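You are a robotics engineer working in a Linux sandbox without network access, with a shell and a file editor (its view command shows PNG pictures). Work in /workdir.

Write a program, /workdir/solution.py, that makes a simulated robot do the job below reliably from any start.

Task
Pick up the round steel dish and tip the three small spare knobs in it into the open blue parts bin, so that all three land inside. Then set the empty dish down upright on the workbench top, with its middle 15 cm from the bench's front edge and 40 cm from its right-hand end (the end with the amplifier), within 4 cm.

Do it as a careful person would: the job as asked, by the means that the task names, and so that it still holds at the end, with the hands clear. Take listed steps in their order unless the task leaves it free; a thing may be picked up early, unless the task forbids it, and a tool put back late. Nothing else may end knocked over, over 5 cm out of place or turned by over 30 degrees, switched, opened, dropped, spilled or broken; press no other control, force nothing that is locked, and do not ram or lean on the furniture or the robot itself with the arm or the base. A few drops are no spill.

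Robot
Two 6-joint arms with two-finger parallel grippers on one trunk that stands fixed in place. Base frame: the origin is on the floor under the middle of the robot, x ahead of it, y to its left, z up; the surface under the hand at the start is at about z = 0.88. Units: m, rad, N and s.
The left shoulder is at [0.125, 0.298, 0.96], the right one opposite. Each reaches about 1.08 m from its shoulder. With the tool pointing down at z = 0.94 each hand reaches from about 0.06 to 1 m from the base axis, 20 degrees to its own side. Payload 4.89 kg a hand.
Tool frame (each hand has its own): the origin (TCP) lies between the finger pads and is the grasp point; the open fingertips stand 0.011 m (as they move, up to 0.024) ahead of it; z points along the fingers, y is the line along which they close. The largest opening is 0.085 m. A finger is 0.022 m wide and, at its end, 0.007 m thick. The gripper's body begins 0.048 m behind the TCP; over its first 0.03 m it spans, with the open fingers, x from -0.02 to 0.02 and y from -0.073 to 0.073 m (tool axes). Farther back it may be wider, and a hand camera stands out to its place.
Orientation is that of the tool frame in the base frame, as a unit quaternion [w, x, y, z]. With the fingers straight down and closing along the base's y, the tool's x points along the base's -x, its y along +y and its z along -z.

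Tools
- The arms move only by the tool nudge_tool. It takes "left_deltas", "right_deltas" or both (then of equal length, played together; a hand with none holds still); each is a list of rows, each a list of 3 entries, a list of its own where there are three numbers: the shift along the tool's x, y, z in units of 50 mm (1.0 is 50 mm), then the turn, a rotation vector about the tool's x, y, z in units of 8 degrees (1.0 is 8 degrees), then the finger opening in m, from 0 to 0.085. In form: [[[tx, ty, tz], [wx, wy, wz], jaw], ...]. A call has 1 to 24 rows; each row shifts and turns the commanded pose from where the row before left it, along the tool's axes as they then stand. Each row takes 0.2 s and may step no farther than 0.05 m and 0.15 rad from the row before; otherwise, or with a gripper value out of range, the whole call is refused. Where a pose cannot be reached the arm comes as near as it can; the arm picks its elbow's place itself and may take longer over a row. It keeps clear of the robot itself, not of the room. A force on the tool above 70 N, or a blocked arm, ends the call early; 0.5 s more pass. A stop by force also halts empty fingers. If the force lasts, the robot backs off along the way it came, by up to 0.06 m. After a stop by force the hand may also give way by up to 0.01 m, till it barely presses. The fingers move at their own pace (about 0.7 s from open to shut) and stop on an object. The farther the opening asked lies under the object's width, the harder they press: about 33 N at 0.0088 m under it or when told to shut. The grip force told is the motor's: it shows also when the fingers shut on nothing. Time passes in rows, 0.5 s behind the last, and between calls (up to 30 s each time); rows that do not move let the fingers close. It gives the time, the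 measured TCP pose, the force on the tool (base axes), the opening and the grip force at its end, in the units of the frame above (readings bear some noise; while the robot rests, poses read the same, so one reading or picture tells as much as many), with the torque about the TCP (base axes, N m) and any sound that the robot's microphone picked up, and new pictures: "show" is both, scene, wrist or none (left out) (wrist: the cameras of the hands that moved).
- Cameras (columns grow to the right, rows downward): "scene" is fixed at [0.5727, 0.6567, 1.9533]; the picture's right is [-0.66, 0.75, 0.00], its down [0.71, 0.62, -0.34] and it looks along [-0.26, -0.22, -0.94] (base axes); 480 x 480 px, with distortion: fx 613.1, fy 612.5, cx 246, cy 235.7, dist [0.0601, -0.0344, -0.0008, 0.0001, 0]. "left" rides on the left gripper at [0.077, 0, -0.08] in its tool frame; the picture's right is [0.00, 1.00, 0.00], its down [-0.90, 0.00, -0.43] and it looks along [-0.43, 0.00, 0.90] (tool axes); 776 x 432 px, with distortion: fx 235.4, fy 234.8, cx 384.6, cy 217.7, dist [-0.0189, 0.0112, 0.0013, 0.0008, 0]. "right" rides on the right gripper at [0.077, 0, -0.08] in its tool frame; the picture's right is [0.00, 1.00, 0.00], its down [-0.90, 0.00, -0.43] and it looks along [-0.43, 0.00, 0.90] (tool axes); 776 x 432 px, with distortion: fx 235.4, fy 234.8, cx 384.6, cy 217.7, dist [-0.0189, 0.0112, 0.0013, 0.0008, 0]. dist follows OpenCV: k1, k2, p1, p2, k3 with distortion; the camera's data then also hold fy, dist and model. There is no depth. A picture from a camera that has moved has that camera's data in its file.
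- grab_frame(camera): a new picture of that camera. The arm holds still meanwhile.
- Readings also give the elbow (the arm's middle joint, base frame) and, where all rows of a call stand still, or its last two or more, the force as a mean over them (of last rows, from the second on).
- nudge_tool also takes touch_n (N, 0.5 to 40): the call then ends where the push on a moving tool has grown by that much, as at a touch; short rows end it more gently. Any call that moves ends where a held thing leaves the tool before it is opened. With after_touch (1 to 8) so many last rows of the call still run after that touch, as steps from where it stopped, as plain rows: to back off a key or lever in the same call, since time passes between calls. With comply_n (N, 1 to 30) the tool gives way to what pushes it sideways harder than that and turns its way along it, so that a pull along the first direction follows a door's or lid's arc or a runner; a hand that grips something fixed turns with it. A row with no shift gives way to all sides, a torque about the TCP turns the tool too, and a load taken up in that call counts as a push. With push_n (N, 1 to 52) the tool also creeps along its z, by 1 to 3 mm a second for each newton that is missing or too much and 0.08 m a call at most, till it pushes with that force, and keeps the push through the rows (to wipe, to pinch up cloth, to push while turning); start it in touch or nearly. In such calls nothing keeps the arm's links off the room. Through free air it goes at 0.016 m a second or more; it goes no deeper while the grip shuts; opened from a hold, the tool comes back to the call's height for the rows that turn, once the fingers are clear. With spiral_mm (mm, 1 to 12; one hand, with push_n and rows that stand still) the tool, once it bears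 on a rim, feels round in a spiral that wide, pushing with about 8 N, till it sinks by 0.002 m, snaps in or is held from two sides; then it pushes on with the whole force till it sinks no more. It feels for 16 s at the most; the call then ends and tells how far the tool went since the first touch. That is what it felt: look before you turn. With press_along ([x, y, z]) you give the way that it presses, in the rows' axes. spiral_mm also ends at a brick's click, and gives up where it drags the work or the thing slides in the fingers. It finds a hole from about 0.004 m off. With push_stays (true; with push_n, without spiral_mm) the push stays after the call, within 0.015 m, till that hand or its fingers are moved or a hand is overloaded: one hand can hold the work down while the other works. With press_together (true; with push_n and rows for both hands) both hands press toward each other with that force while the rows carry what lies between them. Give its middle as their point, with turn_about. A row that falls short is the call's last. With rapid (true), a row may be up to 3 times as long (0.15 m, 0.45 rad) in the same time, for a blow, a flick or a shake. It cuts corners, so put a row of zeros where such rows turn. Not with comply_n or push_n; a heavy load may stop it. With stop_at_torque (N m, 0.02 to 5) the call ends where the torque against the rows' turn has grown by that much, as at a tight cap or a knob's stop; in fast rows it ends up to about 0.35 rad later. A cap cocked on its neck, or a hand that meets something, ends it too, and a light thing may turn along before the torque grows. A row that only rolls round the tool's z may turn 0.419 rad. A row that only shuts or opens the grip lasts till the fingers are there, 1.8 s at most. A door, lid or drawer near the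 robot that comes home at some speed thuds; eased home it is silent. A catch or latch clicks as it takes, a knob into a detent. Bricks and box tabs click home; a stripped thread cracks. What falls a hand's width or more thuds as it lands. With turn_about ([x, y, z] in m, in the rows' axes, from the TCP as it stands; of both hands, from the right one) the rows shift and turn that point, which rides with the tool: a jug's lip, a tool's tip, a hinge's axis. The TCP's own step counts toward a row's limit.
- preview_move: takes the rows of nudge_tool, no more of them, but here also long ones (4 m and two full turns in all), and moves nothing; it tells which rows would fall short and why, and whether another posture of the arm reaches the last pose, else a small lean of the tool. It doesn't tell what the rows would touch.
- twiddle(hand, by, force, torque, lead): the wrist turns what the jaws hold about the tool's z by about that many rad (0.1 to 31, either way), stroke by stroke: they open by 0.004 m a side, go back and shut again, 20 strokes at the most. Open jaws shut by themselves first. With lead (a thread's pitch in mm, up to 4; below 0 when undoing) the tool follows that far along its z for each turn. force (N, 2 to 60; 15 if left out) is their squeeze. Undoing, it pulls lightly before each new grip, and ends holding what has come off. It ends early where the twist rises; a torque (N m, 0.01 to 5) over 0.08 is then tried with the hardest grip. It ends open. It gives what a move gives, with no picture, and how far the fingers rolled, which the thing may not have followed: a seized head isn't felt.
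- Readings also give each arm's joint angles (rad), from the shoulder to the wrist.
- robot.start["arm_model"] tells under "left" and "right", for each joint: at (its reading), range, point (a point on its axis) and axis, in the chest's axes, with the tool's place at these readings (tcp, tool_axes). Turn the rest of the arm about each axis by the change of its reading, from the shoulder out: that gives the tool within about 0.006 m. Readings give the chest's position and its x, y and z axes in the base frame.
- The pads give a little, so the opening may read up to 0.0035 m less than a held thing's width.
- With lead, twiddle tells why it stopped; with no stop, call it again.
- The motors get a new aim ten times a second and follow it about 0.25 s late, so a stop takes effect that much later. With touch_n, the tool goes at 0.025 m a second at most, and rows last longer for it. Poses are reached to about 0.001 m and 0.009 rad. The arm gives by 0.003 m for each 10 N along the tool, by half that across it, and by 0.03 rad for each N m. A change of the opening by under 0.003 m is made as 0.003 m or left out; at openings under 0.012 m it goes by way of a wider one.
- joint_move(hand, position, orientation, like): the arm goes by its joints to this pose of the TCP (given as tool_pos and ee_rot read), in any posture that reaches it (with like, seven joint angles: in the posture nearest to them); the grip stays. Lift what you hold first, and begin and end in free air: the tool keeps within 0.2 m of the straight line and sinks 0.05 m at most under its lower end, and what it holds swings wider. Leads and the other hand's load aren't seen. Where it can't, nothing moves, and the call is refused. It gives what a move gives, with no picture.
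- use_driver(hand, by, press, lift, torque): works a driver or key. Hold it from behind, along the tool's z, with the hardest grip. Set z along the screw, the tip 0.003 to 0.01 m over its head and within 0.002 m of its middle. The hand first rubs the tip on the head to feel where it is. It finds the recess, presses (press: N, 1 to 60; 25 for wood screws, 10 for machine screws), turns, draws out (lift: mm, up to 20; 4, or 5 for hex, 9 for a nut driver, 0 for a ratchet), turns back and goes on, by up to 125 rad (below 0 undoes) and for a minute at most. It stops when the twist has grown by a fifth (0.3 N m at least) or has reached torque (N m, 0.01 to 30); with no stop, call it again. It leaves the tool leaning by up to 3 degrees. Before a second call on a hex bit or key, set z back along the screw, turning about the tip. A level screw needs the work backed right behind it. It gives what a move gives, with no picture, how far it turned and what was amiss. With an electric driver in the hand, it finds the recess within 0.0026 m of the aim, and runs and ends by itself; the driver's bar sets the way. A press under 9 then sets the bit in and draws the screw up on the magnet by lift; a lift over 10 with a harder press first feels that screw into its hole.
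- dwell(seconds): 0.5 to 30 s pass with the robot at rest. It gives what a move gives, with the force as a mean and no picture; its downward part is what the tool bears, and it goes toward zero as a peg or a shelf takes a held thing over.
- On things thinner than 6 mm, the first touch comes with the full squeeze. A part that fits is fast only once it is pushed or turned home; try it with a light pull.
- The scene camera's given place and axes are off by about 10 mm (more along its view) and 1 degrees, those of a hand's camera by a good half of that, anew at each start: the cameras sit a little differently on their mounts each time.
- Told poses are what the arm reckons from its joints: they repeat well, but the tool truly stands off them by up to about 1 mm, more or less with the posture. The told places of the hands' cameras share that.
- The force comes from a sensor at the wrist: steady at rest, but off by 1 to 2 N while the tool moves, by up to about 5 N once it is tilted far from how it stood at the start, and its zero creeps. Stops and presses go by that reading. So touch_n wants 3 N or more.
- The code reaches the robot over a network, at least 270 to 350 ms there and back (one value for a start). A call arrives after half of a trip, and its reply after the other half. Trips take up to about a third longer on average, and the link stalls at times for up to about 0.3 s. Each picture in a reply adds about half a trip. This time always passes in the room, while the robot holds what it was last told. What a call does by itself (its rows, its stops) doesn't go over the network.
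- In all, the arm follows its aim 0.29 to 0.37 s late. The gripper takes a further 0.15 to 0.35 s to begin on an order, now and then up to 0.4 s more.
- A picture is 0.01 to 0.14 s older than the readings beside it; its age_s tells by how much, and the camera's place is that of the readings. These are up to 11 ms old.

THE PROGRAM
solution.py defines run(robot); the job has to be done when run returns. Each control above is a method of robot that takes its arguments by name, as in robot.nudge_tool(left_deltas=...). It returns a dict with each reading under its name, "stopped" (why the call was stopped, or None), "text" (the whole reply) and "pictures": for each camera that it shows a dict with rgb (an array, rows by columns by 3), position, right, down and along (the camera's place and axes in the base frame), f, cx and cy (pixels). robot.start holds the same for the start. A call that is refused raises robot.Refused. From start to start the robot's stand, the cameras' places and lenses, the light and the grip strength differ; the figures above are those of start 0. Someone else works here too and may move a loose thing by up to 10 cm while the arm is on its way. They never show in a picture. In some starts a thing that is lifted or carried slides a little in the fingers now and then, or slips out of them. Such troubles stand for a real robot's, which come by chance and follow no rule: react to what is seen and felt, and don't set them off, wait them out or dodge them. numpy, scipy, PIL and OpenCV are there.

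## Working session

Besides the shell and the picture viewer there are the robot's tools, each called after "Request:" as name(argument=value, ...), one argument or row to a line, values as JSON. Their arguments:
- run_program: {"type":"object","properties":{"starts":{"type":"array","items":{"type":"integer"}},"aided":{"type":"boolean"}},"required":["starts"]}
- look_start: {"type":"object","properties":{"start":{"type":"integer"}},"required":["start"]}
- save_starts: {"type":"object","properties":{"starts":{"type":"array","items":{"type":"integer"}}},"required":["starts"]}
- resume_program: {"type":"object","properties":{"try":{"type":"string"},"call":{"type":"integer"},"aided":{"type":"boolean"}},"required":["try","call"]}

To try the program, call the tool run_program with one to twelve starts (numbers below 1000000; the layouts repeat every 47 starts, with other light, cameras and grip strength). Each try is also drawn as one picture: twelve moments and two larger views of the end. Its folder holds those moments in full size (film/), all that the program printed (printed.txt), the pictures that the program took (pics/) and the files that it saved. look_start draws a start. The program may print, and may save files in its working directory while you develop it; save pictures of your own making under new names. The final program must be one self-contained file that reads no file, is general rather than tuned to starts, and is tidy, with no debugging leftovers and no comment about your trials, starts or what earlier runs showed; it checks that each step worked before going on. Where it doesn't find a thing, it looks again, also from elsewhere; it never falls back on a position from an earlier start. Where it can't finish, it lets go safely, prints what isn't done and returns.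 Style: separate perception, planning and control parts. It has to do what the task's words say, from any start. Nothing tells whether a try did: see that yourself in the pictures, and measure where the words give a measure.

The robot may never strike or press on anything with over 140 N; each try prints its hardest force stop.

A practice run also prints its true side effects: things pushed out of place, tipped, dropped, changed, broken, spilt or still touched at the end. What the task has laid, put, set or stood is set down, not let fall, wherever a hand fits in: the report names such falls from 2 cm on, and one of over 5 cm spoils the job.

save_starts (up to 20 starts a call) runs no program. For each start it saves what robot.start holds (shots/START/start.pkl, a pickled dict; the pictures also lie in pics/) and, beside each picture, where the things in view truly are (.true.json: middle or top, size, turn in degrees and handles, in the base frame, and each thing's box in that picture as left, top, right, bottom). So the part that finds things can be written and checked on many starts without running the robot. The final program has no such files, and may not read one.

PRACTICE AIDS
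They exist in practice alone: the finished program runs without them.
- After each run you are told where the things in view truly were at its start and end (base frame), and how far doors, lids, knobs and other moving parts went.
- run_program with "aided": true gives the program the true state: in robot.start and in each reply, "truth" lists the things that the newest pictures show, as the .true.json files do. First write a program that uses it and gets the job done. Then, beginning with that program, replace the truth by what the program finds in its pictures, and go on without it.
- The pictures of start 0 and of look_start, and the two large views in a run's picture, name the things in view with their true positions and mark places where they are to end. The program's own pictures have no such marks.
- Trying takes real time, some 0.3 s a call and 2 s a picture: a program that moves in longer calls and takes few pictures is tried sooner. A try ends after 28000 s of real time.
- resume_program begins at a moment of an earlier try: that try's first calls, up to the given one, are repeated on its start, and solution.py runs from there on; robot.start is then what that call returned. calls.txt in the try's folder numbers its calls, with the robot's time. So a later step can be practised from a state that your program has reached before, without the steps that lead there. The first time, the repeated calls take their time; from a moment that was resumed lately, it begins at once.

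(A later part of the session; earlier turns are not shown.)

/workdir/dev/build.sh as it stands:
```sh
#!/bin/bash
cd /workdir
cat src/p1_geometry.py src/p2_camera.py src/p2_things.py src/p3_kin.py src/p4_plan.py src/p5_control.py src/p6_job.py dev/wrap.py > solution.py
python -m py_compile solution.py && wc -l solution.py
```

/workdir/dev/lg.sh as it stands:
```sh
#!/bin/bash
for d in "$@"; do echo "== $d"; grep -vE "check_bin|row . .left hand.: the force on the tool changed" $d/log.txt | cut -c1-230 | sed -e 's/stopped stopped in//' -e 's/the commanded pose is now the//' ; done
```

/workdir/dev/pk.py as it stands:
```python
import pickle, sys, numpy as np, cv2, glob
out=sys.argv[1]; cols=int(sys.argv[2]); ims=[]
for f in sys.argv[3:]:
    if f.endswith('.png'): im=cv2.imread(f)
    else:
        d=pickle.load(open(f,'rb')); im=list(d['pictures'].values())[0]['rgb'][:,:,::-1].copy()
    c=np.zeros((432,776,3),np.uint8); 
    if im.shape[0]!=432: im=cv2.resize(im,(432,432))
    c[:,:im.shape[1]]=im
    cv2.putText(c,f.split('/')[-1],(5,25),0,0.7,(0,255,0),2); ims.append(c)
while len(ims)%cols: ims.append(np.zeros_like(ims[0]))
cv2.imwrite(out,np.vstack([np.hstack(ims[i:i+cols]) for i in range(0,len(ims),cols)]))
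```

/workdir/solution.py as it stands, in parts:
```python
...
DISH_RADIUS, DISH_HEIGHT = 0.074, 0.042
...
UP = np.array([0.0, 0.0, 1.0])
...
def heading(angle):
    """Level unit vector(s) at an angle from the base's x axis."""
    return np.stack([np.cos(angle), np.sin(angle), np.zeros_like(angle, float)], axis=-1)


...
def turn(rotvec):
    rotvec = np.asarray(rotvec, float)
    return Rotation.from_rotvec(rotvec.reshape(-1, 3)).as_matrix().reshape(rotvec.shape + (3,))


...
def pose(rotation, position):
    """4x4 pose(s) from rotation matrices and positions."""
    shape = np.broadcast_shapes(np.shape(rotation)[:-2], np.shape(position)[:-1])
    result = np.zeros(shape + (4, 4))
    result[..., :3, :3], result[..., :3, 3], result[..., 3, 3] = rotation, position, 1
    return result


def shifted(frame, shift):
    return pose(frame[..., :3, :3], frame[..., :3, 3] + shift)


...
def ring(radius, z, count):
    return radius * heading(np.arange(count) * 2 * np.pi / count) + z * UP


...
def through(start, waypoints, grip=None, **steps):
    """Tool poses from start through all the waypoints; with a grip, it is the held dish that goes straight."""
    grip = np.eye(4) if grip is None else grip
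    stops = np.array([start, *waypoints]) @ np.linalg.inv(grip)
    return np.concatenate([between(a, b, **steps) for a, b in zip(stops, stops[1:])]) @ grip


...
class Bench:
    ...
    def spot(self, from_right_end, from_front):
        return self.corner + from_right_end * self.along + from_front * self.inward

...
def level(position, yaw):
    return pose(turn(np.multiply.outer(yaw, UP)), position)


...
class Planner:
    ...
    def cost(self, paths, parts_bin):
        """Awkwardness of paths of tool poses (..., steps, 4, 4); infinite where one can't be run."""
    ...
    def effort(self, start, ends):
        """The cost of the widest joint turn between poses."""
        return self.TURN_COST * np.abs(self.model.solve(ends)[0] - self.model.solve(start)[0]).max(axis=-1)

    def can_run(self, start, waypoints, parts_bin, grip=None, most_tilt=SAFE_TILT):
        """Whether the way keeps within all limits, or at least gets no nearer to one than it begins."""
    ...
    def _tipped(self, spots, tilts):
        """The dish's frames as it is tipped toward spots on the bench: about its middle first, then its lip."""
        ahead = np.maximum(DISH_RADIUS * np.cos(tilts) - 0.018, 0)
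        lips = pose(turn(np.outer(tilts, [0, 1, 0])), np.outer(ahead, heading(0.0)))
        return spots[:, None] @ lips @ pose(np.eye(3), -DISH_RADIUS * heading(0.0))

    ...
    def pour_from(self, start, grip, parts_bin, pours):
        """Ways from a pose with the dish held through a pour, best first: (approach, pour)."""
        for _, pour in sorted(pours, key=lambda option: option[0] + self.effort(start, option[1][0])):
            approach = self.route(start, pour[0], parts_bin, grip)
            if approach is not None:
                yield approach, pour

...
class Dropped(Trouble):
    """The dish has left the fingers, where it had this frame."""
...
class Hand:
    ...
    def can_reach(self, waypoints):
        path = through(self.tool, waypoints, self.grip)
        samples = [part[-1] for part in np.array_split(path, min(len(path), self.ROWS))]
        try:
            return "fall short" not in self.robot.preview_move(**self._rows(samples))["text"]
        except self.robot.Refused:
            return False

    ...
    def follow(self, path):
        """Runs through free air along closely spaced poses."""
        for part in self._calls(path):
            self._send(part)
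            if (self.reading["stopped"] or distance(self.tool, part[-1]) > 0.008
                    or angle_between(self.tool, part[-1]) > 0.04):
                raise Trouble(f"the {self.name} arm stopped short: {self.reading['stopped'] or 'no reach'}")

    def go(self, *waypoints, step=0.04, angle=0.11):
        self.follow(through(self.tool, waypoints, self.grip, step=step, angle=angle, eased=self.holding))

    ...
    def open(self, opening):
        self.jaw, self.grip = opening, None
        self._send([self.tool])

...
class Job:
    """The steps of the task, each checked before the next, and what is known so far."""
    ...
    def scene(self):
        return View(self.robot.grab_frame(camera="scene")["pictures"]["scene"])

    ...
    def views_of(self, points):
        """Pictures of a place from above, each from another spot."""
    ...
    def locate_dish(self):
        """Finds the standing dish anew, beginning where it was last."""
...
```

```bash
cd /workdir; dev/lg.sh runs/012_start6 runs/012_start5 | cut -c1-200; grep -h "left the tool" runs/012_start27/log.txt; cat runs/012_start21/log.txt | cut -c1-100 | head -12; grep -h down runs/012*/log.txt | cut -d' ' -f3 | xargs; python dev/pk.py /tmp/a.png 2 runs/012_start6/0{4,5,6,7}.pkl
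```

```text
== runs/012_start6
t11 bin 0.97 lead 493 err [-1.  4.] -0 [[50.0, 2.0], [-30.0, 0.0]]
t21 dish 0.77 knobs 3 err [-2. -2.]
t30 held slip [ 0.  1. -1.] [-0.  0. -5.] true [-2. -0.  1.] o 5.0 F 29
t35  row 6 (left hand): the held thing left the tool;    at [ 0.722 -0.051  1.071] open 0.0
t44 dish 0.80 knobs 2 err [-5.  2.]
t48 dish 0.72 knobs 2 err [-5.  1.]
t57 held slip [-0.  2. -3.] [-0. -0. -6.] true [-4. -1.  2.] o 3.6 F 29
t68 stage slip [-0.  1. -3.] [-0. -0. -2.] true [-4. -1.  3.] o 3.6 F 29 lip [-30.  20.  40.] psi 90 phi -150
t81 poured, knobs 0 slip [ 0. -6. -4.] [ 1.  0. -7.] true [ 1. -1.  7.] o 2.6 F 28 wh [-385, 29, 11] 99 72.0 bl [-16, 33, 11] 0 22.0 cr [-90, 49, 11] 0 44.0 br [-30, 0, 11] 0 -135.0 go [51, 0, 11] 0 -
t88 hover slip [ 2. -9. -3.] [  4.   0. -21.] true [ 5. -1. 14.] o 2.6 F 28
t91 down 0.0193 slip [  3. -10.  -3.] [  4.   1. -21.] true [ 5.  0. 13.] o 2.6 F 27
t97 hover slip [  0. -10.  -3.] [  4.  -0. -20.] true [ 5. -1. 15.] o 2.6 F 28
t101 down 0.0090 slip [  2. -11.  -3.] [  4.   1. -19.] true [ 5.  0. 13.] o 2.6 F 28
t111 dish 0.64 knobs 0 err [4. 3.]
t116 count 4 of 5 wh [-446, 56, 11] 99 -150.0 bl [-16, 33, 11] 0 22.0 cr [-90, 49, 11] 0 44.0 br [-30, 0, 11] 0 -135.0 go [51, 0, 11] 0 -135.0
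t119 count 4 of 5 wh [-446, 56, 11] 99 -150.0 bl [-16, 33, 11] 0 22.0 cr [-90, 49, 11] 0 44.0 br [-30, 0, 11] 0 -135.0 go [51, 0, 11] 0 -135.0
t122 count 4 of 5 wh [-446, 56, 11] 99 -150.0 bl [-16, 33, 11] 0 22.0 cr [-90, 49, 11] 0 44.0 br [-30, 0, 11] 0 -135.0 go [51, 0, 11] 0 -135.0
== runs/012_start5
t11 bin 0.97 lead 523 err [2. 2.] 0 [[49.0, 0.0], [-28.0, 0.0]]
t18 dish 0.71 knobs 3 err [-1.  1.]
t28 held slip [ 1.  1. -1.] [-0.  0. -3.] true [-2.  0.  0.] o 4.7 F 42
t38 stage slip [ 1.  2. -2.] [-0.  0. -6.] true [-2. -0.  0.] o 4.7 F 42 lip [-20.  15.  40.] psi 75 phi 180
t51 poured, knobs 0 slip [ 0.  1. -2.] [-0.  0. -3.] true [-2.  0.  0.] o 4.7 F 42 wh [57, 16, 11] 180 -17.0 bl [-14, 22, 15] 99 175.0 cr [41, 35, 15] 99 32.0 br [-31, -1, 11] 0 -90.0 go [52, -6, 11] 
t58 hover slip [ 2.  1. -3.] [-0.  0. -7.] true [-3. -0. -0.] o 4.7 F 42
t62 down -0.0040 slip [ 2.  1. -2.] [-0.  0. -8.] true [-2.  0. -1.] o 4.7 F 41
t67 dish 0.64 knobs 0 err [ 2. -0.]
t73 count 5 of 5 wh [57, 16, 11] 180 -17.0 bl [-14, 22, 15] 99 175.0 cr [41, 35, 15] 99 32.0 br [-31, -1, 11] 0 -90.0 go [52, -6, 11] 0 -89.0
t57 stopped stopped in row 20 (left hand): the held thing left the tool; the commanded pose is now the  at [ 0.561 -0.165  0.958] open 0.0
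t10 bin 0.95 lead 327 err [ 2. -3.] 1 [[52.0, -2.0], [-27.0, 0.0]]
t21 dish 0.78 knobs 3 err [-4.  0.]
t21 check_bin overlap 0.96 sight 0.92 shift 0.017
t30 bin 0.95 lead 566 err [ 1. -1.] 0 [[53.0, -2.0], [-27.0, 0.0]]
t42 dish 0.78 knobs 3 err [-4.  0.]
t50 held slip [ 0.  0. -0.] [-0.  0. -3.] true [-2. -0.  0.] o 5.2 F 25
t58 stage slip [ 0. -0. -0.] [ 0.  0. -2.] true [-2.  0.  1.] o 5.2 F 25 lip [-30.  20.  40.] psi 90
t58 check_bin overlap 0.89 sight 0.25 shift 0.006
t71 poured, knobs 0 slip [ 0.  0. -1.] [-0.  0. -2.] true [-2.  1. -0.] o 5.2 F 25 wh [46, 35, 15] 9
t77 hover slip [-0. -1.  1.] [ 0. -0. -1.] true [-1.  0.  1.] o 5.2 F 26
t82 stopped stopped in row 8 (left hand): the force on the tool changed by as much as was asked; the
t82 down -0.0017 slip [-1.  1.  0.] [-0. -0. -2.] true [-1.  0.  1.] o 5.2 F 25
-0.0004 -0.0017 -0.0002 -0.0022 -0.0012 -0.0022 -0.0003 -0.0007 -0.0013 -0.0043 -0.0040 0.0193 0.0090
```

View /workdir/runs/012_start6/film.png

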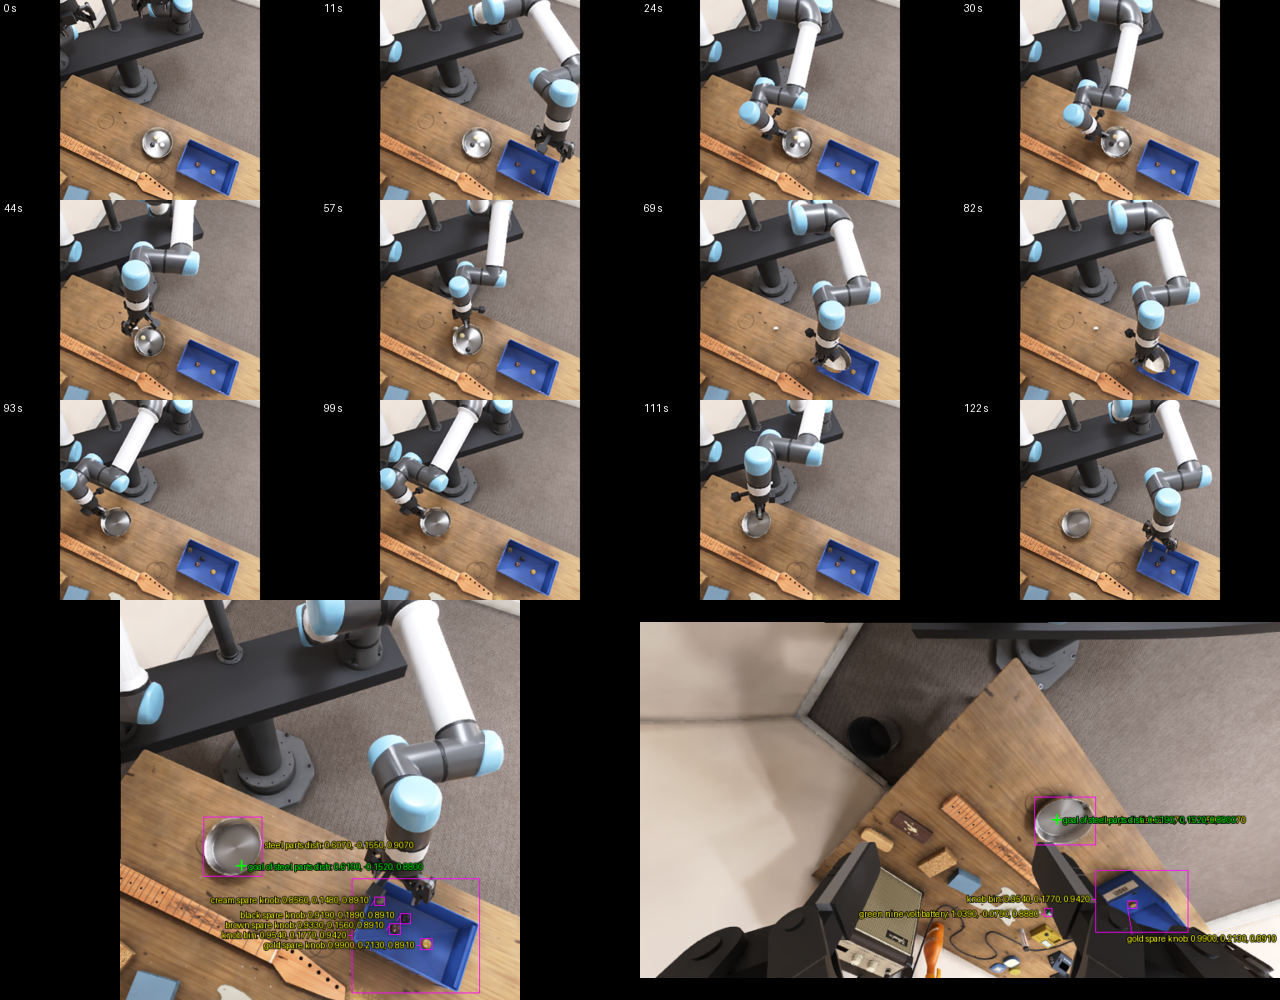

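```bash
cd /workdir; python dev/pk.py /tmp/a.png 2 runs/012_start6/0{4,5,9}.pkl runs/012_start6/pics/000_scene.png 2>&1 | tail -1; ls runs/012_start6/pics | head -20
```

```text
000_left.json
000_left.png
000_right.json
000_right.png
000_scene.json
000_scene.png
006_left.json
006_left.png
011_left.json
011_left.png
018_left.json
018_left.png
025_left.json
025_left.png
029_left.json
029_left.png
032_left.json
032_left.png
039_left.json
039_left.png
```

View /tmp/a.png

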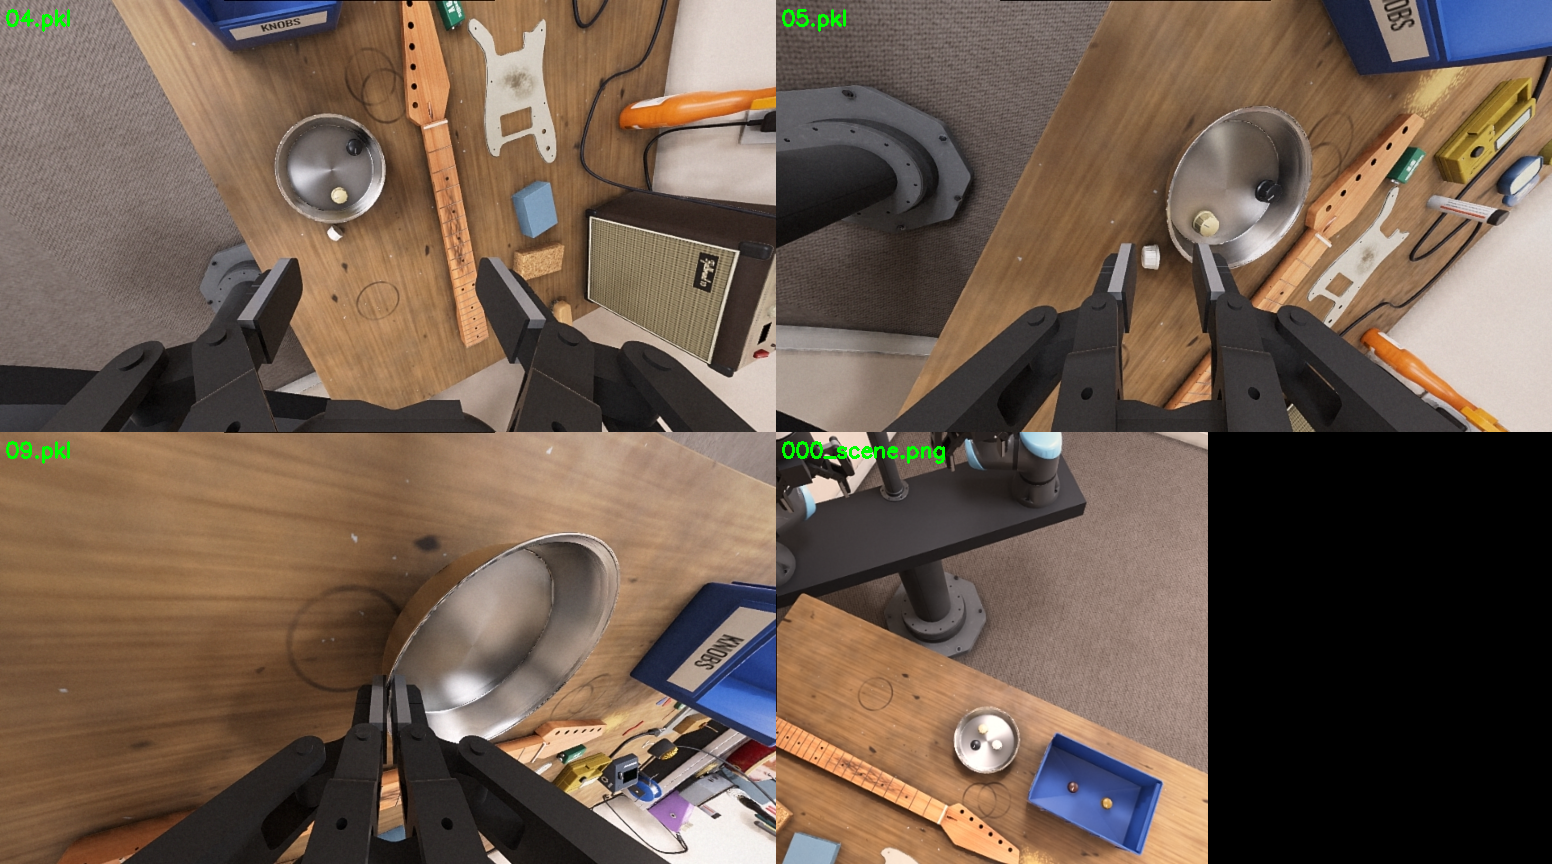

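```bash
cd /workdir; cat > dev/spill.py <<'E'


_tip = Job.tip_out
def _spill(self):
    if getattr(self, 'spilt', False): return _tip(self)
    self.spilt = True
    rng = np.random.default_rng(int(abs(self.robot.start['left_tool_pos'][0]) * 1e4))
    G = self.hand.grip; D = self.hand.tool @ np.linalg.inv(G)
    D0 = shifted(D, 0.03 * UP)
    self.hand.go(D0 @ G)
    for lip in rng.permutation([180, 150, -150, 120, -120, 90, -90]):
        L = level(np.zeros(3), np.radians(lip)) @ pose(np.eye(3), DISH_RADIUS * heading(0.0))
        way = [D0 @ L @ pose(turn([0, np.radians(a), 0]), np.zeros(3)) @ np.linalg.inv(L) @ G for a in (20, 40, 60, 75, 88, 97)]
        if (D0 @ L)[:3, 0] @ self.bench.inward > -0.2 and self.planner.can_run(self.hand.tool, way, self.bin, G, np.pi) and self.hand.can_reach(way): break
    else: raise SystemExit
    self.hand.follow(through(self.hand.tool, way + way[::-1] + [D @ G], step=0.015, angle=0.09))
    self.hand.open(0.03)
    raise Dropped(D)
Job.tip_out = _spill
E
cat > /tmp/collect.py <<'E'
_back = Job.back_out
def _collect(self, trouble):
    _back(self, trouble)
    self.locate_dish()
    for v in self.views_of(self.dish + ring(0.2, 0, 16)): pass
    self.scene()
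    raise SystemExit
Job.back_out = _collect
_run2 = run
def run(robot):
    try: _run2(robot)
    except SystemExit: pass
E
dev/build.sh; cat dev/spill.py /tmp/collect.py >> solution.py
```

```text
1271 solution.py
```

Request:
run_program(
  starts=[0,1,2,3,4,7],
  aided=true,
)

```text
start 0: the program ran to its end; ended at 33 s after 14 calls; force stops 0; side effects: parts dish is still touched; picture: runs/013_start0/film.png
truly, at the start (base frame, m): steel parts dish middle [0.44, 0.45, 0.901], turned -90.0 degrees; knob bin middle [0.45, 0.7, 0.942], turned 0.0 degrees; white spare knob middle [0.44, 0.475, 0.901], turned -90.0 degrees; black spare knob middle [0.46, 0.43, 0.901], turned -90.0 degrees; cream spare knob middle [0.42, 0.43, 0.901], turned -90.0 degrees; workbench top top [0.735, 0.56, 0.88], turned -90.0 degrees
truly, at the end (base frame, m): steel parts dish middle [0.443, 0.445, 0.961], turned -86.0 degrees; knob bin middle [0.45, 0.7, 0.942], turned 0.0 degrees; white spare knob middle [0.441, 0.47, 0.961], turned -86.0 degrees; black spare knob middle [0.464, 0.426, 0.961], turned -87.0 degrees; cream spare knob middle [0.424, 0.424, 0.961], turned -87.0 degrees; workbench top top [0.735, 0.56, 0.88], turned -90.0 degrees; green nine-volt battery middle [0.691, 0.578, 0.888], turned -75.0 degrees; brown spare knob middle [0.45, 0.67, 0.891], turned -90.0 degrees; spare guitar neck middle [0.628, 0.291, 0.89], turned -90.0 degrees; gold spare knob middle [0.45, 0.75, 0.891], turned -90.0 degrees; white scratchplate middle [0.802, 0.43, 0.881], turned -90.0 degrees; white lithium cell middle [0.85, 0.6, 0.917], turned -90.0 degrees; battery tester middle [0.79, 0.69, 0.893], turned -90.0 degrees; soft cleaning sponge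 middle [0.81, 0.215, 0.895]
truly, parts that move: battery test key slides from 0 (shut) to 2 (open) mm: -0 at the start, -0 to -0 on the way, -0 at the end

start 1: the program ran to its end; ended at 52 s after 22 calls; force stops 0; side effects: parts dish is still touched; picture: runs/013_start1/film.png
truly, at the start (base frame, m): steel parts dish middle [0.771, 0.007, 0.901], turned -135.0 degrees; knob bin middle [0.955, 0.177, 0.942], turned -45.0 degrees; white spare knob middle [0.788, 0.025, 0.901], turned -135.0 degrees; black spare knob middle [0.771, -0.021, 0.901], turned -135.0 degrees; cream spare knob middle [0.742, 0.007, 0.901], turned -135.0 degrees; workbench top top [1.057, -0.124, 0.88], turned -135.0 degrees
truly, at the end (base frame, m): steel parts dish middle [0.774, 0.003, 0.96], turned -139.0 degrees; knob bin middle [0.955, 0.177, 0.942], turned -45.0 degrees; white spare knob middle [0.793, 0.019, 0.96], turned -140.0 degrees; black spare knob middle [0.772, -0.025, 0.96], turned -139.0 degrees; cream spare knob middle [0.746, 0.005, 0.96], turned -140.0 degrees; workbench top top [1.057, -0.124, 0.88], turned -135.0 degrees; spare guitar neck middle [0.791, -0.238, 0.89], turned -135.0 degrees; green nine-volt battery middle [1.039, -0.079, 0.888], turned -120.0 degrees; top bench drawer middle [0.576, -0.251, 0.76], slid to 0.0 (shut 0.0, open 0.36); white scratchplate middle [1.013, -0.263, 0.881], turned -135.0 degrees; gold spare knob middle [0.99, 0.212, 0.891], turned -135.0 degrees; soft cleaning sponge middle [0.866, -0.42, 0.895]; battery test key middle [1.15, -0.083, 0.909], slid to -0.0 (shut 0.0, open 0.002); second bench drawer middle [0.576, -0.251, 0.615], slid to 0.0 (shut 0.0, open 0.36)
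truly, parts that move: battery test key slides from 0 (shut) to 2 (open) mm: -0 at the start, -0 to -0 on the way, -0 at the end; top bench drawer slides from 0 (shut) to 360 (open) mm: 0 at the start, 0 to 0 on the way, 0 at the end; second bench drawer slides from 0 (shut) to 360 (open) mm: 0 at the start, 0 to 0 on the way, 0 at the end

start 2: the program ran to its end; ended at 31 s after 14 calls; force stops 0; side effects: parts dish is still touched; picture: runs/013_start2/film.png
truly, at the start (base frame, m): steel parts dish middle [0.735, 0.043, 0.901], turned -135.0 degrees; knob bin middle [0.919, 0.212, 0.942], turned -45.0 degrees; white spare knob middle [0.753, 0.06, 0.901], turned -135.0 degrees; black spare knob middle [0.735, 0.014, 0.901], turned -135.0 degrees; cream spare knob middle [0.707, 0.043, 0.901], turned -135.0 degrees; workbench top top [1.022, -0.088, 0.88], turned -135.0 degrees
truly, at the end (base frame, m): steel parts dish middle [0.734, 0.043, 0.959], turned -133.0 degrees; knob bin middle [0.919, 0.212, 0.942], turned -45.0 degrees; white spare knob middle [0.751, 0.061, 0.959], turned -133.0 degrees; black spare knob middle [0.735, 0.015, 0.959], turned -133.0 degrees; cream spare knob middle [0.705, 0.042, 0.959], turned -133.0 degrees; workbench top top [1.022, -0.088, 0.88], turned -135.0 degrees; spare guitar neck middle [0.756, -0.203, 0.89], turned -135.0 degrees; brown spare knob middle [0.898, 0.191, 0.891], turned -135.0 degrees; green nine-volt battery middle [1.003, -0.044, 0.888], turned -120.0 degrees; white scratchplate middle [0.977, -0.227, 0.881], turned -135.0 degrees; gold spare knob middle [0.955, 0.248, 0.891], turned -135.0 degrees; soft cleaning sponge middle [0.831, -0.385, 0.895]; battery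 test key middle [1.115, -0.047, 0.909], slid to -0.0 (shut 0.0, open 0.002)
truly, parts that move: battery test key slides from 0 (shut) to 2 (open) mm: -0 at the start, -0 to -0 on the way, -0 at the end; second bench drawer slides from 0 (shut) to 360 (open) mm: 0 at the start, 0 to 0 on the way, 0 at the end

start 3: the program ran to its end; ended at 28 s after 13 calls; force stops 0; side effects: parts dish is still touched; picture: runs/013_start3/film.png
truly, at the start (base frame, m): steel parts dish middle [0.44, 0.5, 0.901], turned -90.0 degrees; knob bin middle [0.45, 0.75, 0.942], turned 0.0 degrees; white spare knob middle [0.44, 0.525, 0.901], turned -90.0 degrees; black spare knob middle [0.46, 0.48, 0.901], turned -90.0 degrees; cream spare knob middle [0.42, 0.48, 0.901], turned -90.0 degrees; workbench top top [0.735, 0.61, 0.88], turned -90.0 degrees
truly, at the end (base frame, m): steel parts dish middle [0.441, 0.499, 0.96], turned -89.0 degrees; knob bin middle [0.45, 0.75, 0.942], turned 0.0 degrees; white spare knob middle [0.441, 0.524, 0.96], turned -89.0 degrees; black spare knob middle [0.461, 0.479, 0.96], turned -89.0 degrees; cream spare knob middle [0.421, 0.479, 0.96], turned -89.0 degrees; workbench top top [0.735, 0.61, 0.88], turned -90.0 degrees; green nine-volt battery middle [0.691, 0.628, 0.888], turned -75.0 degrees; spare guitar neck middle [0.628, 0.341, 0.89], turned -90.0 degrees; gold spare knob middle [0.45, 0.8, 0.891], turned -90.0 degrees; white scratchplate middle [0.802, 0.48, 0.881], turned -90.0 degrees; battery tester middle [0.79, 0.74, 0.893], turned -90.0 degrees; white lithium cell middle [0.85, 0.65, 0.917], turned -90.0 degrees; blue plectrum middle [0.61, 0.859, 0.881], turned 10.0 degrees; wire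 offcut middle [0.682, 0.84, 0.882], turned -50.0 degrees; soft cleaning sponge middle [0.81, 0.265, 0.895]; red plectrum middle [0.614, 0.895, 0.881], turned -60.0 degrees
truly, parts that move: battery test key slides from 0 (shut) to 2 (open) mm: -0 at the start, -0 to -0 on the way, -0 at the end

start 4: the program ran to its end; ended at 53 s after 22 calls; force stops 0; side effects: parts dish is still touched; picture: runs/013_start4/film.png
truly, at the start (base frame, m): steel parts dish middle [0.7, 0.007, 0.901], turned -135.0 degrees; knob bin middle [0.884, 0.177, 0.942], turned -45.0 degrees; white spare knob middle [0.718, 0.025, 0.901], turned -135.0 degrees; black spare knob middle [0.7, -0.021, 0.901], turned -135.0 degrees; cream spare knob middle [0.672, 0.007, 0.901], turned -135.0 degrees; workbench top top [0.986, -0.124, 0.88], turned -135.0 degrees
truly, at the end (base frame, m): steel parts dish middle [0.701, 0.004, 0.96], turned -138.0 degrees; knob bin middle [0.884, 0.177, 0.942], turned -45.0 degrees; white spare knob middle [0.719, 0.02, 0.96], turned -139.0 degrees; black spare knob middle [0.699, -0.024, 0.96], turned -138.0 degrees; cream spare knob middle [0.673, 0.005, 0.96], turned -138.0 degrees; workbench top top [0.986, -0.124, 0.88], turned -135.0 degrees; spare guitar neck middle [0.72, -0.238, 0.89], turned -135.0 degrees; brown spare knob middle [0.863, 0.156, 0.891], turned -135.0 degrees; green nine-volt battery middle [0.968, -0.079, 0.888], turned -120.0 degrees; white scratchplate middle [0.942, -0.263, 0.881], turned -135.0 degrees; gold spare knob middle [0.919, 0.212, 0.891], turned -135.0 degrees; soft cleaning sponge middle [0.795, -0.42, 0.895]; battery test key middle [1.08, -0.083, 0.909], slid to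 -0.0 (shut 0.0, open 0.002)
truly, parts that move: battery test key slides from 0 (shut) to 2 (open) mm: -0 at the start, -0 to -0 on the way, -0 at the end; second bench drawer slides from 0 (shut) to 360 (open) mm: 0 at the start, 0 to 0 on the way, 0 at the end

start 7: the program ran to its end; ended at 33 s after 14 calls; force stops 0; side effects: parts dish is still touched; picture: runs/013_start7/film.png
truly, at the start (base frame, m): steel parts dish middle [0.735, 0.042, 0.901], turned -135.0 degrees; knob bin middle [0.919, 0.212, 0.942], turned -45.0 degrees; white spare knob middle [0.753, 0.06, 0.901], turned -135.0 degrees; black spare knob middle [0.735, 0.014, 0.901], turned -135.0 degrees; cream spare knob middle [0.707, 0.042, 0.901], turned -135.0 degrees; workbench top top [1.022, -0.088, 0.88], turned -135.0 degrees
truly, at the end (base frame, m): steel parts dish middle [0.733, 0.043, 0.96], turned -133.0 degrees; knob bin middle [0.919, 0.212, 0.942], turned -45.0 degrees; white spare knob middle [0.75, 0.061, 0.96], turned -133.0 degrees; black spare knob middle [0.734, 0.014, 0.961], turned -133.0 degrees; cream spare knob middle [0.705, 0.041, 0.961], turned -133.0 degrees; workbench top top [1.022, -0.088, 0.88], turned -135.0 degrees; spare guitar neck middle [0.756, -0.203, 0.89], turned -135.0 degrees; brown spare knob middle [0.898, 0.191, 0.891], turned -135.0 degrees; green nine-volt battery middle [1.003, -0.044, 0.888], turned -120.0 degrees; white scratchplate middle [0.977, -0.228, 0.881], turned -135.0 degrees; gold spare knob middle [0.955, 0.247, 0.891], turned -135.0 degrees; soft cleaning sponge middle [0.831, -0.385, 0.895]
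truly, parts that move: battery test key slides from 0 (shut) to 2 (open) mm: -0 at the start, -0 to -0 on the way, -0 at the end; second bench drawer slides from 0 (shut) to 360 (open) mm: 0 at the start, 0 to 0 on the way, 0 at the end
```

```bash
cd /workdir; cat runs/013_start1/log.txt runs/013_start4/log.txt | cut -c1-110; cat > dev/spill.py <<'E'


_tip = Job.tip_out
def _spill(self):
    if getattr(self, 'spilt', False): return _tip(self)
    self.spilt = True
    rng = np.random.default_rng(int(abs(self.robot.start['left_tool_pos'][0]) * 1e4))
    G = self.hand.grip; D = self.hand.tool @ np.linalg.inv(G)
    self.hand.go(shifted(D, 0.1 * UP) @ G)
    ways = []
    for lip in [180, 150, -150, 120, -120, 90, -90]:
        for yaw in range(0, 360, 15):
            S = level(self.bench.spot(0.42, 0.17) + 0.05 * UP, np.radians(yaw))
            way = self.planner._tipped(S[None], np.radians([40, 60, 75, 88, 100]))[0] @ level(np.zeros(3), -np.radians(lip)) @ G
            c = self.planner.cost(way, self.bin) + self.planner.effort(self.hand.tool, way[0]) + rng.uniform(0, 1) - 1.5 * S[:3, 0] @ self.bench.inward
            if np.isfinite(c): ways.append((c, way))
    ap, way = next(self.planner.pour_from(self.hand.tool, G, self.bin, ways))
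    self.hand.go(*ap)
    self.hand.follow(through(self.hand.tool, [*way, *way[::-1]], step=0.015, angle=0.07))
    self.hand.go(shifted(D, 0.1 * UP) @ G, D @ G)
    self.hand.open(0.03)
    raise Dropped(D)
Job.tip_out = _spill
E
dev/build.sh; cat dev/spill.py /tmp/collect.py >> solution.py
```

```text
t10 bin 0.95 lead 1119 err [-3.  2.] 0 [[49.0, 0.0], [-28.0, 2.0]]
t21 dish 0.69 knobs 3 err [-0. -1.]
t21 check_bin overlap 0.97 sight 0.86 shift 0.023
t30 bin 0.96 lead 1382 err [-3.  1.] -0 [[49.0, -0.0], [-30.0, 2.0]]
t41 dish 0.69 knobs 3 err [ 0. -1.]
t50 held slip [ 1.  1. -3.] [-0.  0. -4.] true [-3.  0.  1.] o 4.3 F 41
t11 bin 0.97 lead 1497 err [ 2. -1.] -0 [[49.0, 0.0], [-29.0, 0.0]]
t21 dish 0.80 knobs 3 err [-1. -1.]
t21 check_bin overlap 0.97 sight 0.96 shift 0.015
t30 bin 0.97 lead 1687 err [2. 0.] 0 [[49.0, 0.0], [-28.0, 0.0]]
t41 dish 0.80 knobs 3 err [-1. -1.]
t50 held slip [-1.  1. -3.] [0. 0. 0.] true [-2.  0.  0.] o 4.4 F 36
1271 solution.py
```

Request:
run_program(
  starts=[0,1,2,3],
  aided=true,
)

```text
start 0: the program ran to its end; ended at 72 s after 36 calls; force stops 0; side effects: none; picture: runs/014_start0/film.png
truly, at the start (base frame, m): steel parts dish middle [0.44, 0.45, 0.901], turned -90.0 degrees; knob bin middle [0.45, 0.7, 0.942], turned 0.0 degrees; white spare knob middle [0.44, 0.475, 0.901], turned -90.0 degrees; black spare knob middle [0.46, 0.43, 0.901], turned -90.0 degrees; cream spare knob middle [0.42, 0.43, 0.901], turned -90.0 degrees; workbench top top [0.735, 0.56, 0.88], turned -90.0 degrees
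truly, at the end (base frame, m): steel parts dish middle [0.438, 0.453, 0.901], turned -88.0 degrees; knob bin middle [0.45, 0.7, 0.942], turned 0.0 degrees; white spare knob middle [0.526, 0.278, 0.887], turned 126.0 degrees; black spare knob middle [0.427, 0.255, 0.887], turned 133.0 degrees; cream spare knob middle [0.422, 0.293, 0.887], turned 43.0 degrees; workbench top top [0.735, 0.56, 0.88], turned -90.0 degrees; brown spare knob middle [0.45, 0.67, 0.891], turned -90.0 degrees; gold spare knob middle [0.45, 0.75, 0.891], turned -90.0 degrees; green nine-volt battery middle [0.691, 0.578, 0.888], turned -75.0 degrees; blue plectrum middle [0.61, 0.809, 0.881], turned 10.0 degrees
truly, parts that move: battery test key slides from 0 (shut) to 2 (open) mm: -0 at the start, -0 to -0 on the way, -0 at the end
Trouble: the dish slipped out of the fingers.

start 1: the program ran to its end; ended at 91 s after 44 calls; force stops 0; side effects: none; picture: runs/014_start1/film.png
truly, at the start (base frame, m): steel parts dish middle [0.771, 0.007, 0.901], turned -135.0 degrees; knob bin middle [0.955, 0.177, 0.942], turned -45.0 degrees; white spare knob middle [0.788, 0.025, 0.901], turned -135.0 degrees; black spare knob middle [0.771, -0.021, 0.901], turned -135.0 degrees; cream spare knob middle [0.742, 0.007, 0.901], turned -135.0 degrees; workbench top top [1.057, -0.124, 0.88], turned -135.0 degrees
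truly, at the end (base frame, m): steel parts dish middle [0.771, 0.003, 0.901], turned -138.0 degrees; knob bin middle [0.955, 0.177, 0.942], turned -45.0 degrees; white spare knob middle [0.705, -0.175, 0.887], turned -58.0 degrees; black spare knob middle [0.717, -0.104, 0.887], turned 126.0 degrees; cream spare knob middle [0.719, -0.063, 0.887], turned 151.0 degrees; workbench top top [1.057, -0.124, 0.88], turned -135.0 degrees; spare guitar neck middle [0.791, -0.238, 0.89], turned -135.0 degrees; brown spare knob middle [0.933, 0.156, 0.891], turned -135.0 degrees; green nine-volt battery middle [1.039, -0.079, 0.888], turned -120.0 degrees
truly, parts that move: battery test key slides from 0 (shut) to 2 (open) mm: -0 at the start, -0 to -0 on the way, -0 at the end; top bench drawer slides from 0 (shut) to 360 (open) mm: 0 at the start, 0 to 0 on the way, 0 at the end; second bench drawer slides from 0 (shut) to 360 (open) mm: 0 at the start, 0 to 0 on the way, 0 at the end
Trouble: the dish slipped out of the fingers.

start 2: the program ran to its end; ended at 89 s after 44 calls; force stops 0; side effects: none; picture: runs/014_start2/film.png
truly, at the start (base frame, m): steel parts dish middle [0.735, 0.043, 0.901], turned -135.0 degrees; knob bin middle [0.919, 0.212, 0.942], turned -45.0 degrees; white spare knob middle [0.753, 0.06, 0.901], turned -135.0 degrees; black spare knob middle [0.735, 0.014, 0.901], turned -135.0 degrees; cream spare knob middle [0.707, 0.043, 0.901], turned -135.0 degrees; workbench top top [1.022, -0.088, 0.88], turned -135.0 degrees
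truly, at the end (base frame, m): steel parts dish middle [0.732, 0.041, 0.901], turned -136.0 degrees; knob bin middle [0.919, 0.212, 0.942], turned -45.0 degrees; white spare knob middle [0.711, -0.124, 0.891], turned -55.0 degrees; black spare knob middle [0.613, -0.115, 0.887], turned 71.0 degrees; cream spare knob middle [0.627, -0.08, 0.887], turned 159.0 degrees; workbench top top [1.022, -0.088, 0.88], turned -135.0 degrees; brown spare knob middle [0.898, 0.191, 0.891], turned -135.0 degrees; spare guitar neck middle [0.756, -0.203, 0.89], turned -135.0 degrees; green nine-volt battery middle [1.003, -0.044, 0.888], turned -120.0 degrees; gold spare knob middle [0.955, 0.248, 0.891], turned -135.0 degrees; white scratchplate middle [0.977, -0.227, 0.881], turned -135.0 degrees; battery test key middle [1.115, -0.047, 0.909], slid to -0.0 (shut 0.0, open 0.002); blue plectrum middle [1.109, 0.177, 0.881], turned -35.0 degrees; white lithium cell middle [1.131, -0.141, 0.917], turned -135.0 degrees
truly, parts that move: battery test key slides from 0 (shut) to 2 (open) mm: -0 at the start, -0 to -0 on the way, -0 at the end; second bench drawer slides from 0 (shut) to 360 (open) mm: 0 at the start, 0 to 0 on the way, 0 at the end
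Trouble: the dish slipped out of the fingers.

start 3: the program ran to its end; ended at 71 s after 35 calls; force stops 0; side effects: none; picture: runs/014_start3/film.png
truly, at the start (base frame, m): steel parts dish middle [0.44, 0.5, 0.901], turned -90.0 degrees; knob bin middle [0.45, 0.75, 0.942], turned 0.0 degrees; white spare knob middle [0.44, 0.525, 0.901], turned -90.0 degrees; black spare knob middle [0.46, 0.48, 0.901], turned -90.0 degrees; cream spare knob middle [0.42, 0.48, 0.901], turned -90.0 degrees; workbench top top [0.735, 0.61, 0.88], turned -90.0 degrees
truly, at the end (base frame, m): steel parts dish middle [0.437, 0.504, 0.901], turned -86.0 degrees; knob bin middle [0.45, 0.75, 0.942], turned 0.0 degrees; white spare knob middle [0.476, 0.327, 0.887], turned 117.0 degrees; black spare knob middle [0.422, 0.281, 0.891], turned 3.0 degrees; cream spare knob middle [0.436, 0.304, 0.887], turned -107.0 degrees; workbench top top [0.735, 0.61, 0.88], turned -90.0 degrees; brown spare knob middle [0.45, 0.72, 0.891], turned -90.0 degrees; gold spare knob middle [0.45, 0.8, 0.891], turned -90.0 degrees; green nine-volt battery middle [0.691, 0.628, 0.888], turned -75.0 degrees; blue plectrum middle [0.61, 0.859, 0.881], turned 10.0 degrees; red plectrum middle [0.614, 0.895, 0.881], turned -60.0 degrees; wire offcut middle [0.682, 0.84, 0.882], turned -50.0 degrees; spare guitar neck middle [0.628, 0.341, 0.89], turned -90.0 degrees
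truly, parts that move: battery test key slides from 0 (shut) to 2 (open) mm: -0 at the start, -0 to -0 on the way, -0 at the end
Trouble: the dish slipped out of the fingers.
```

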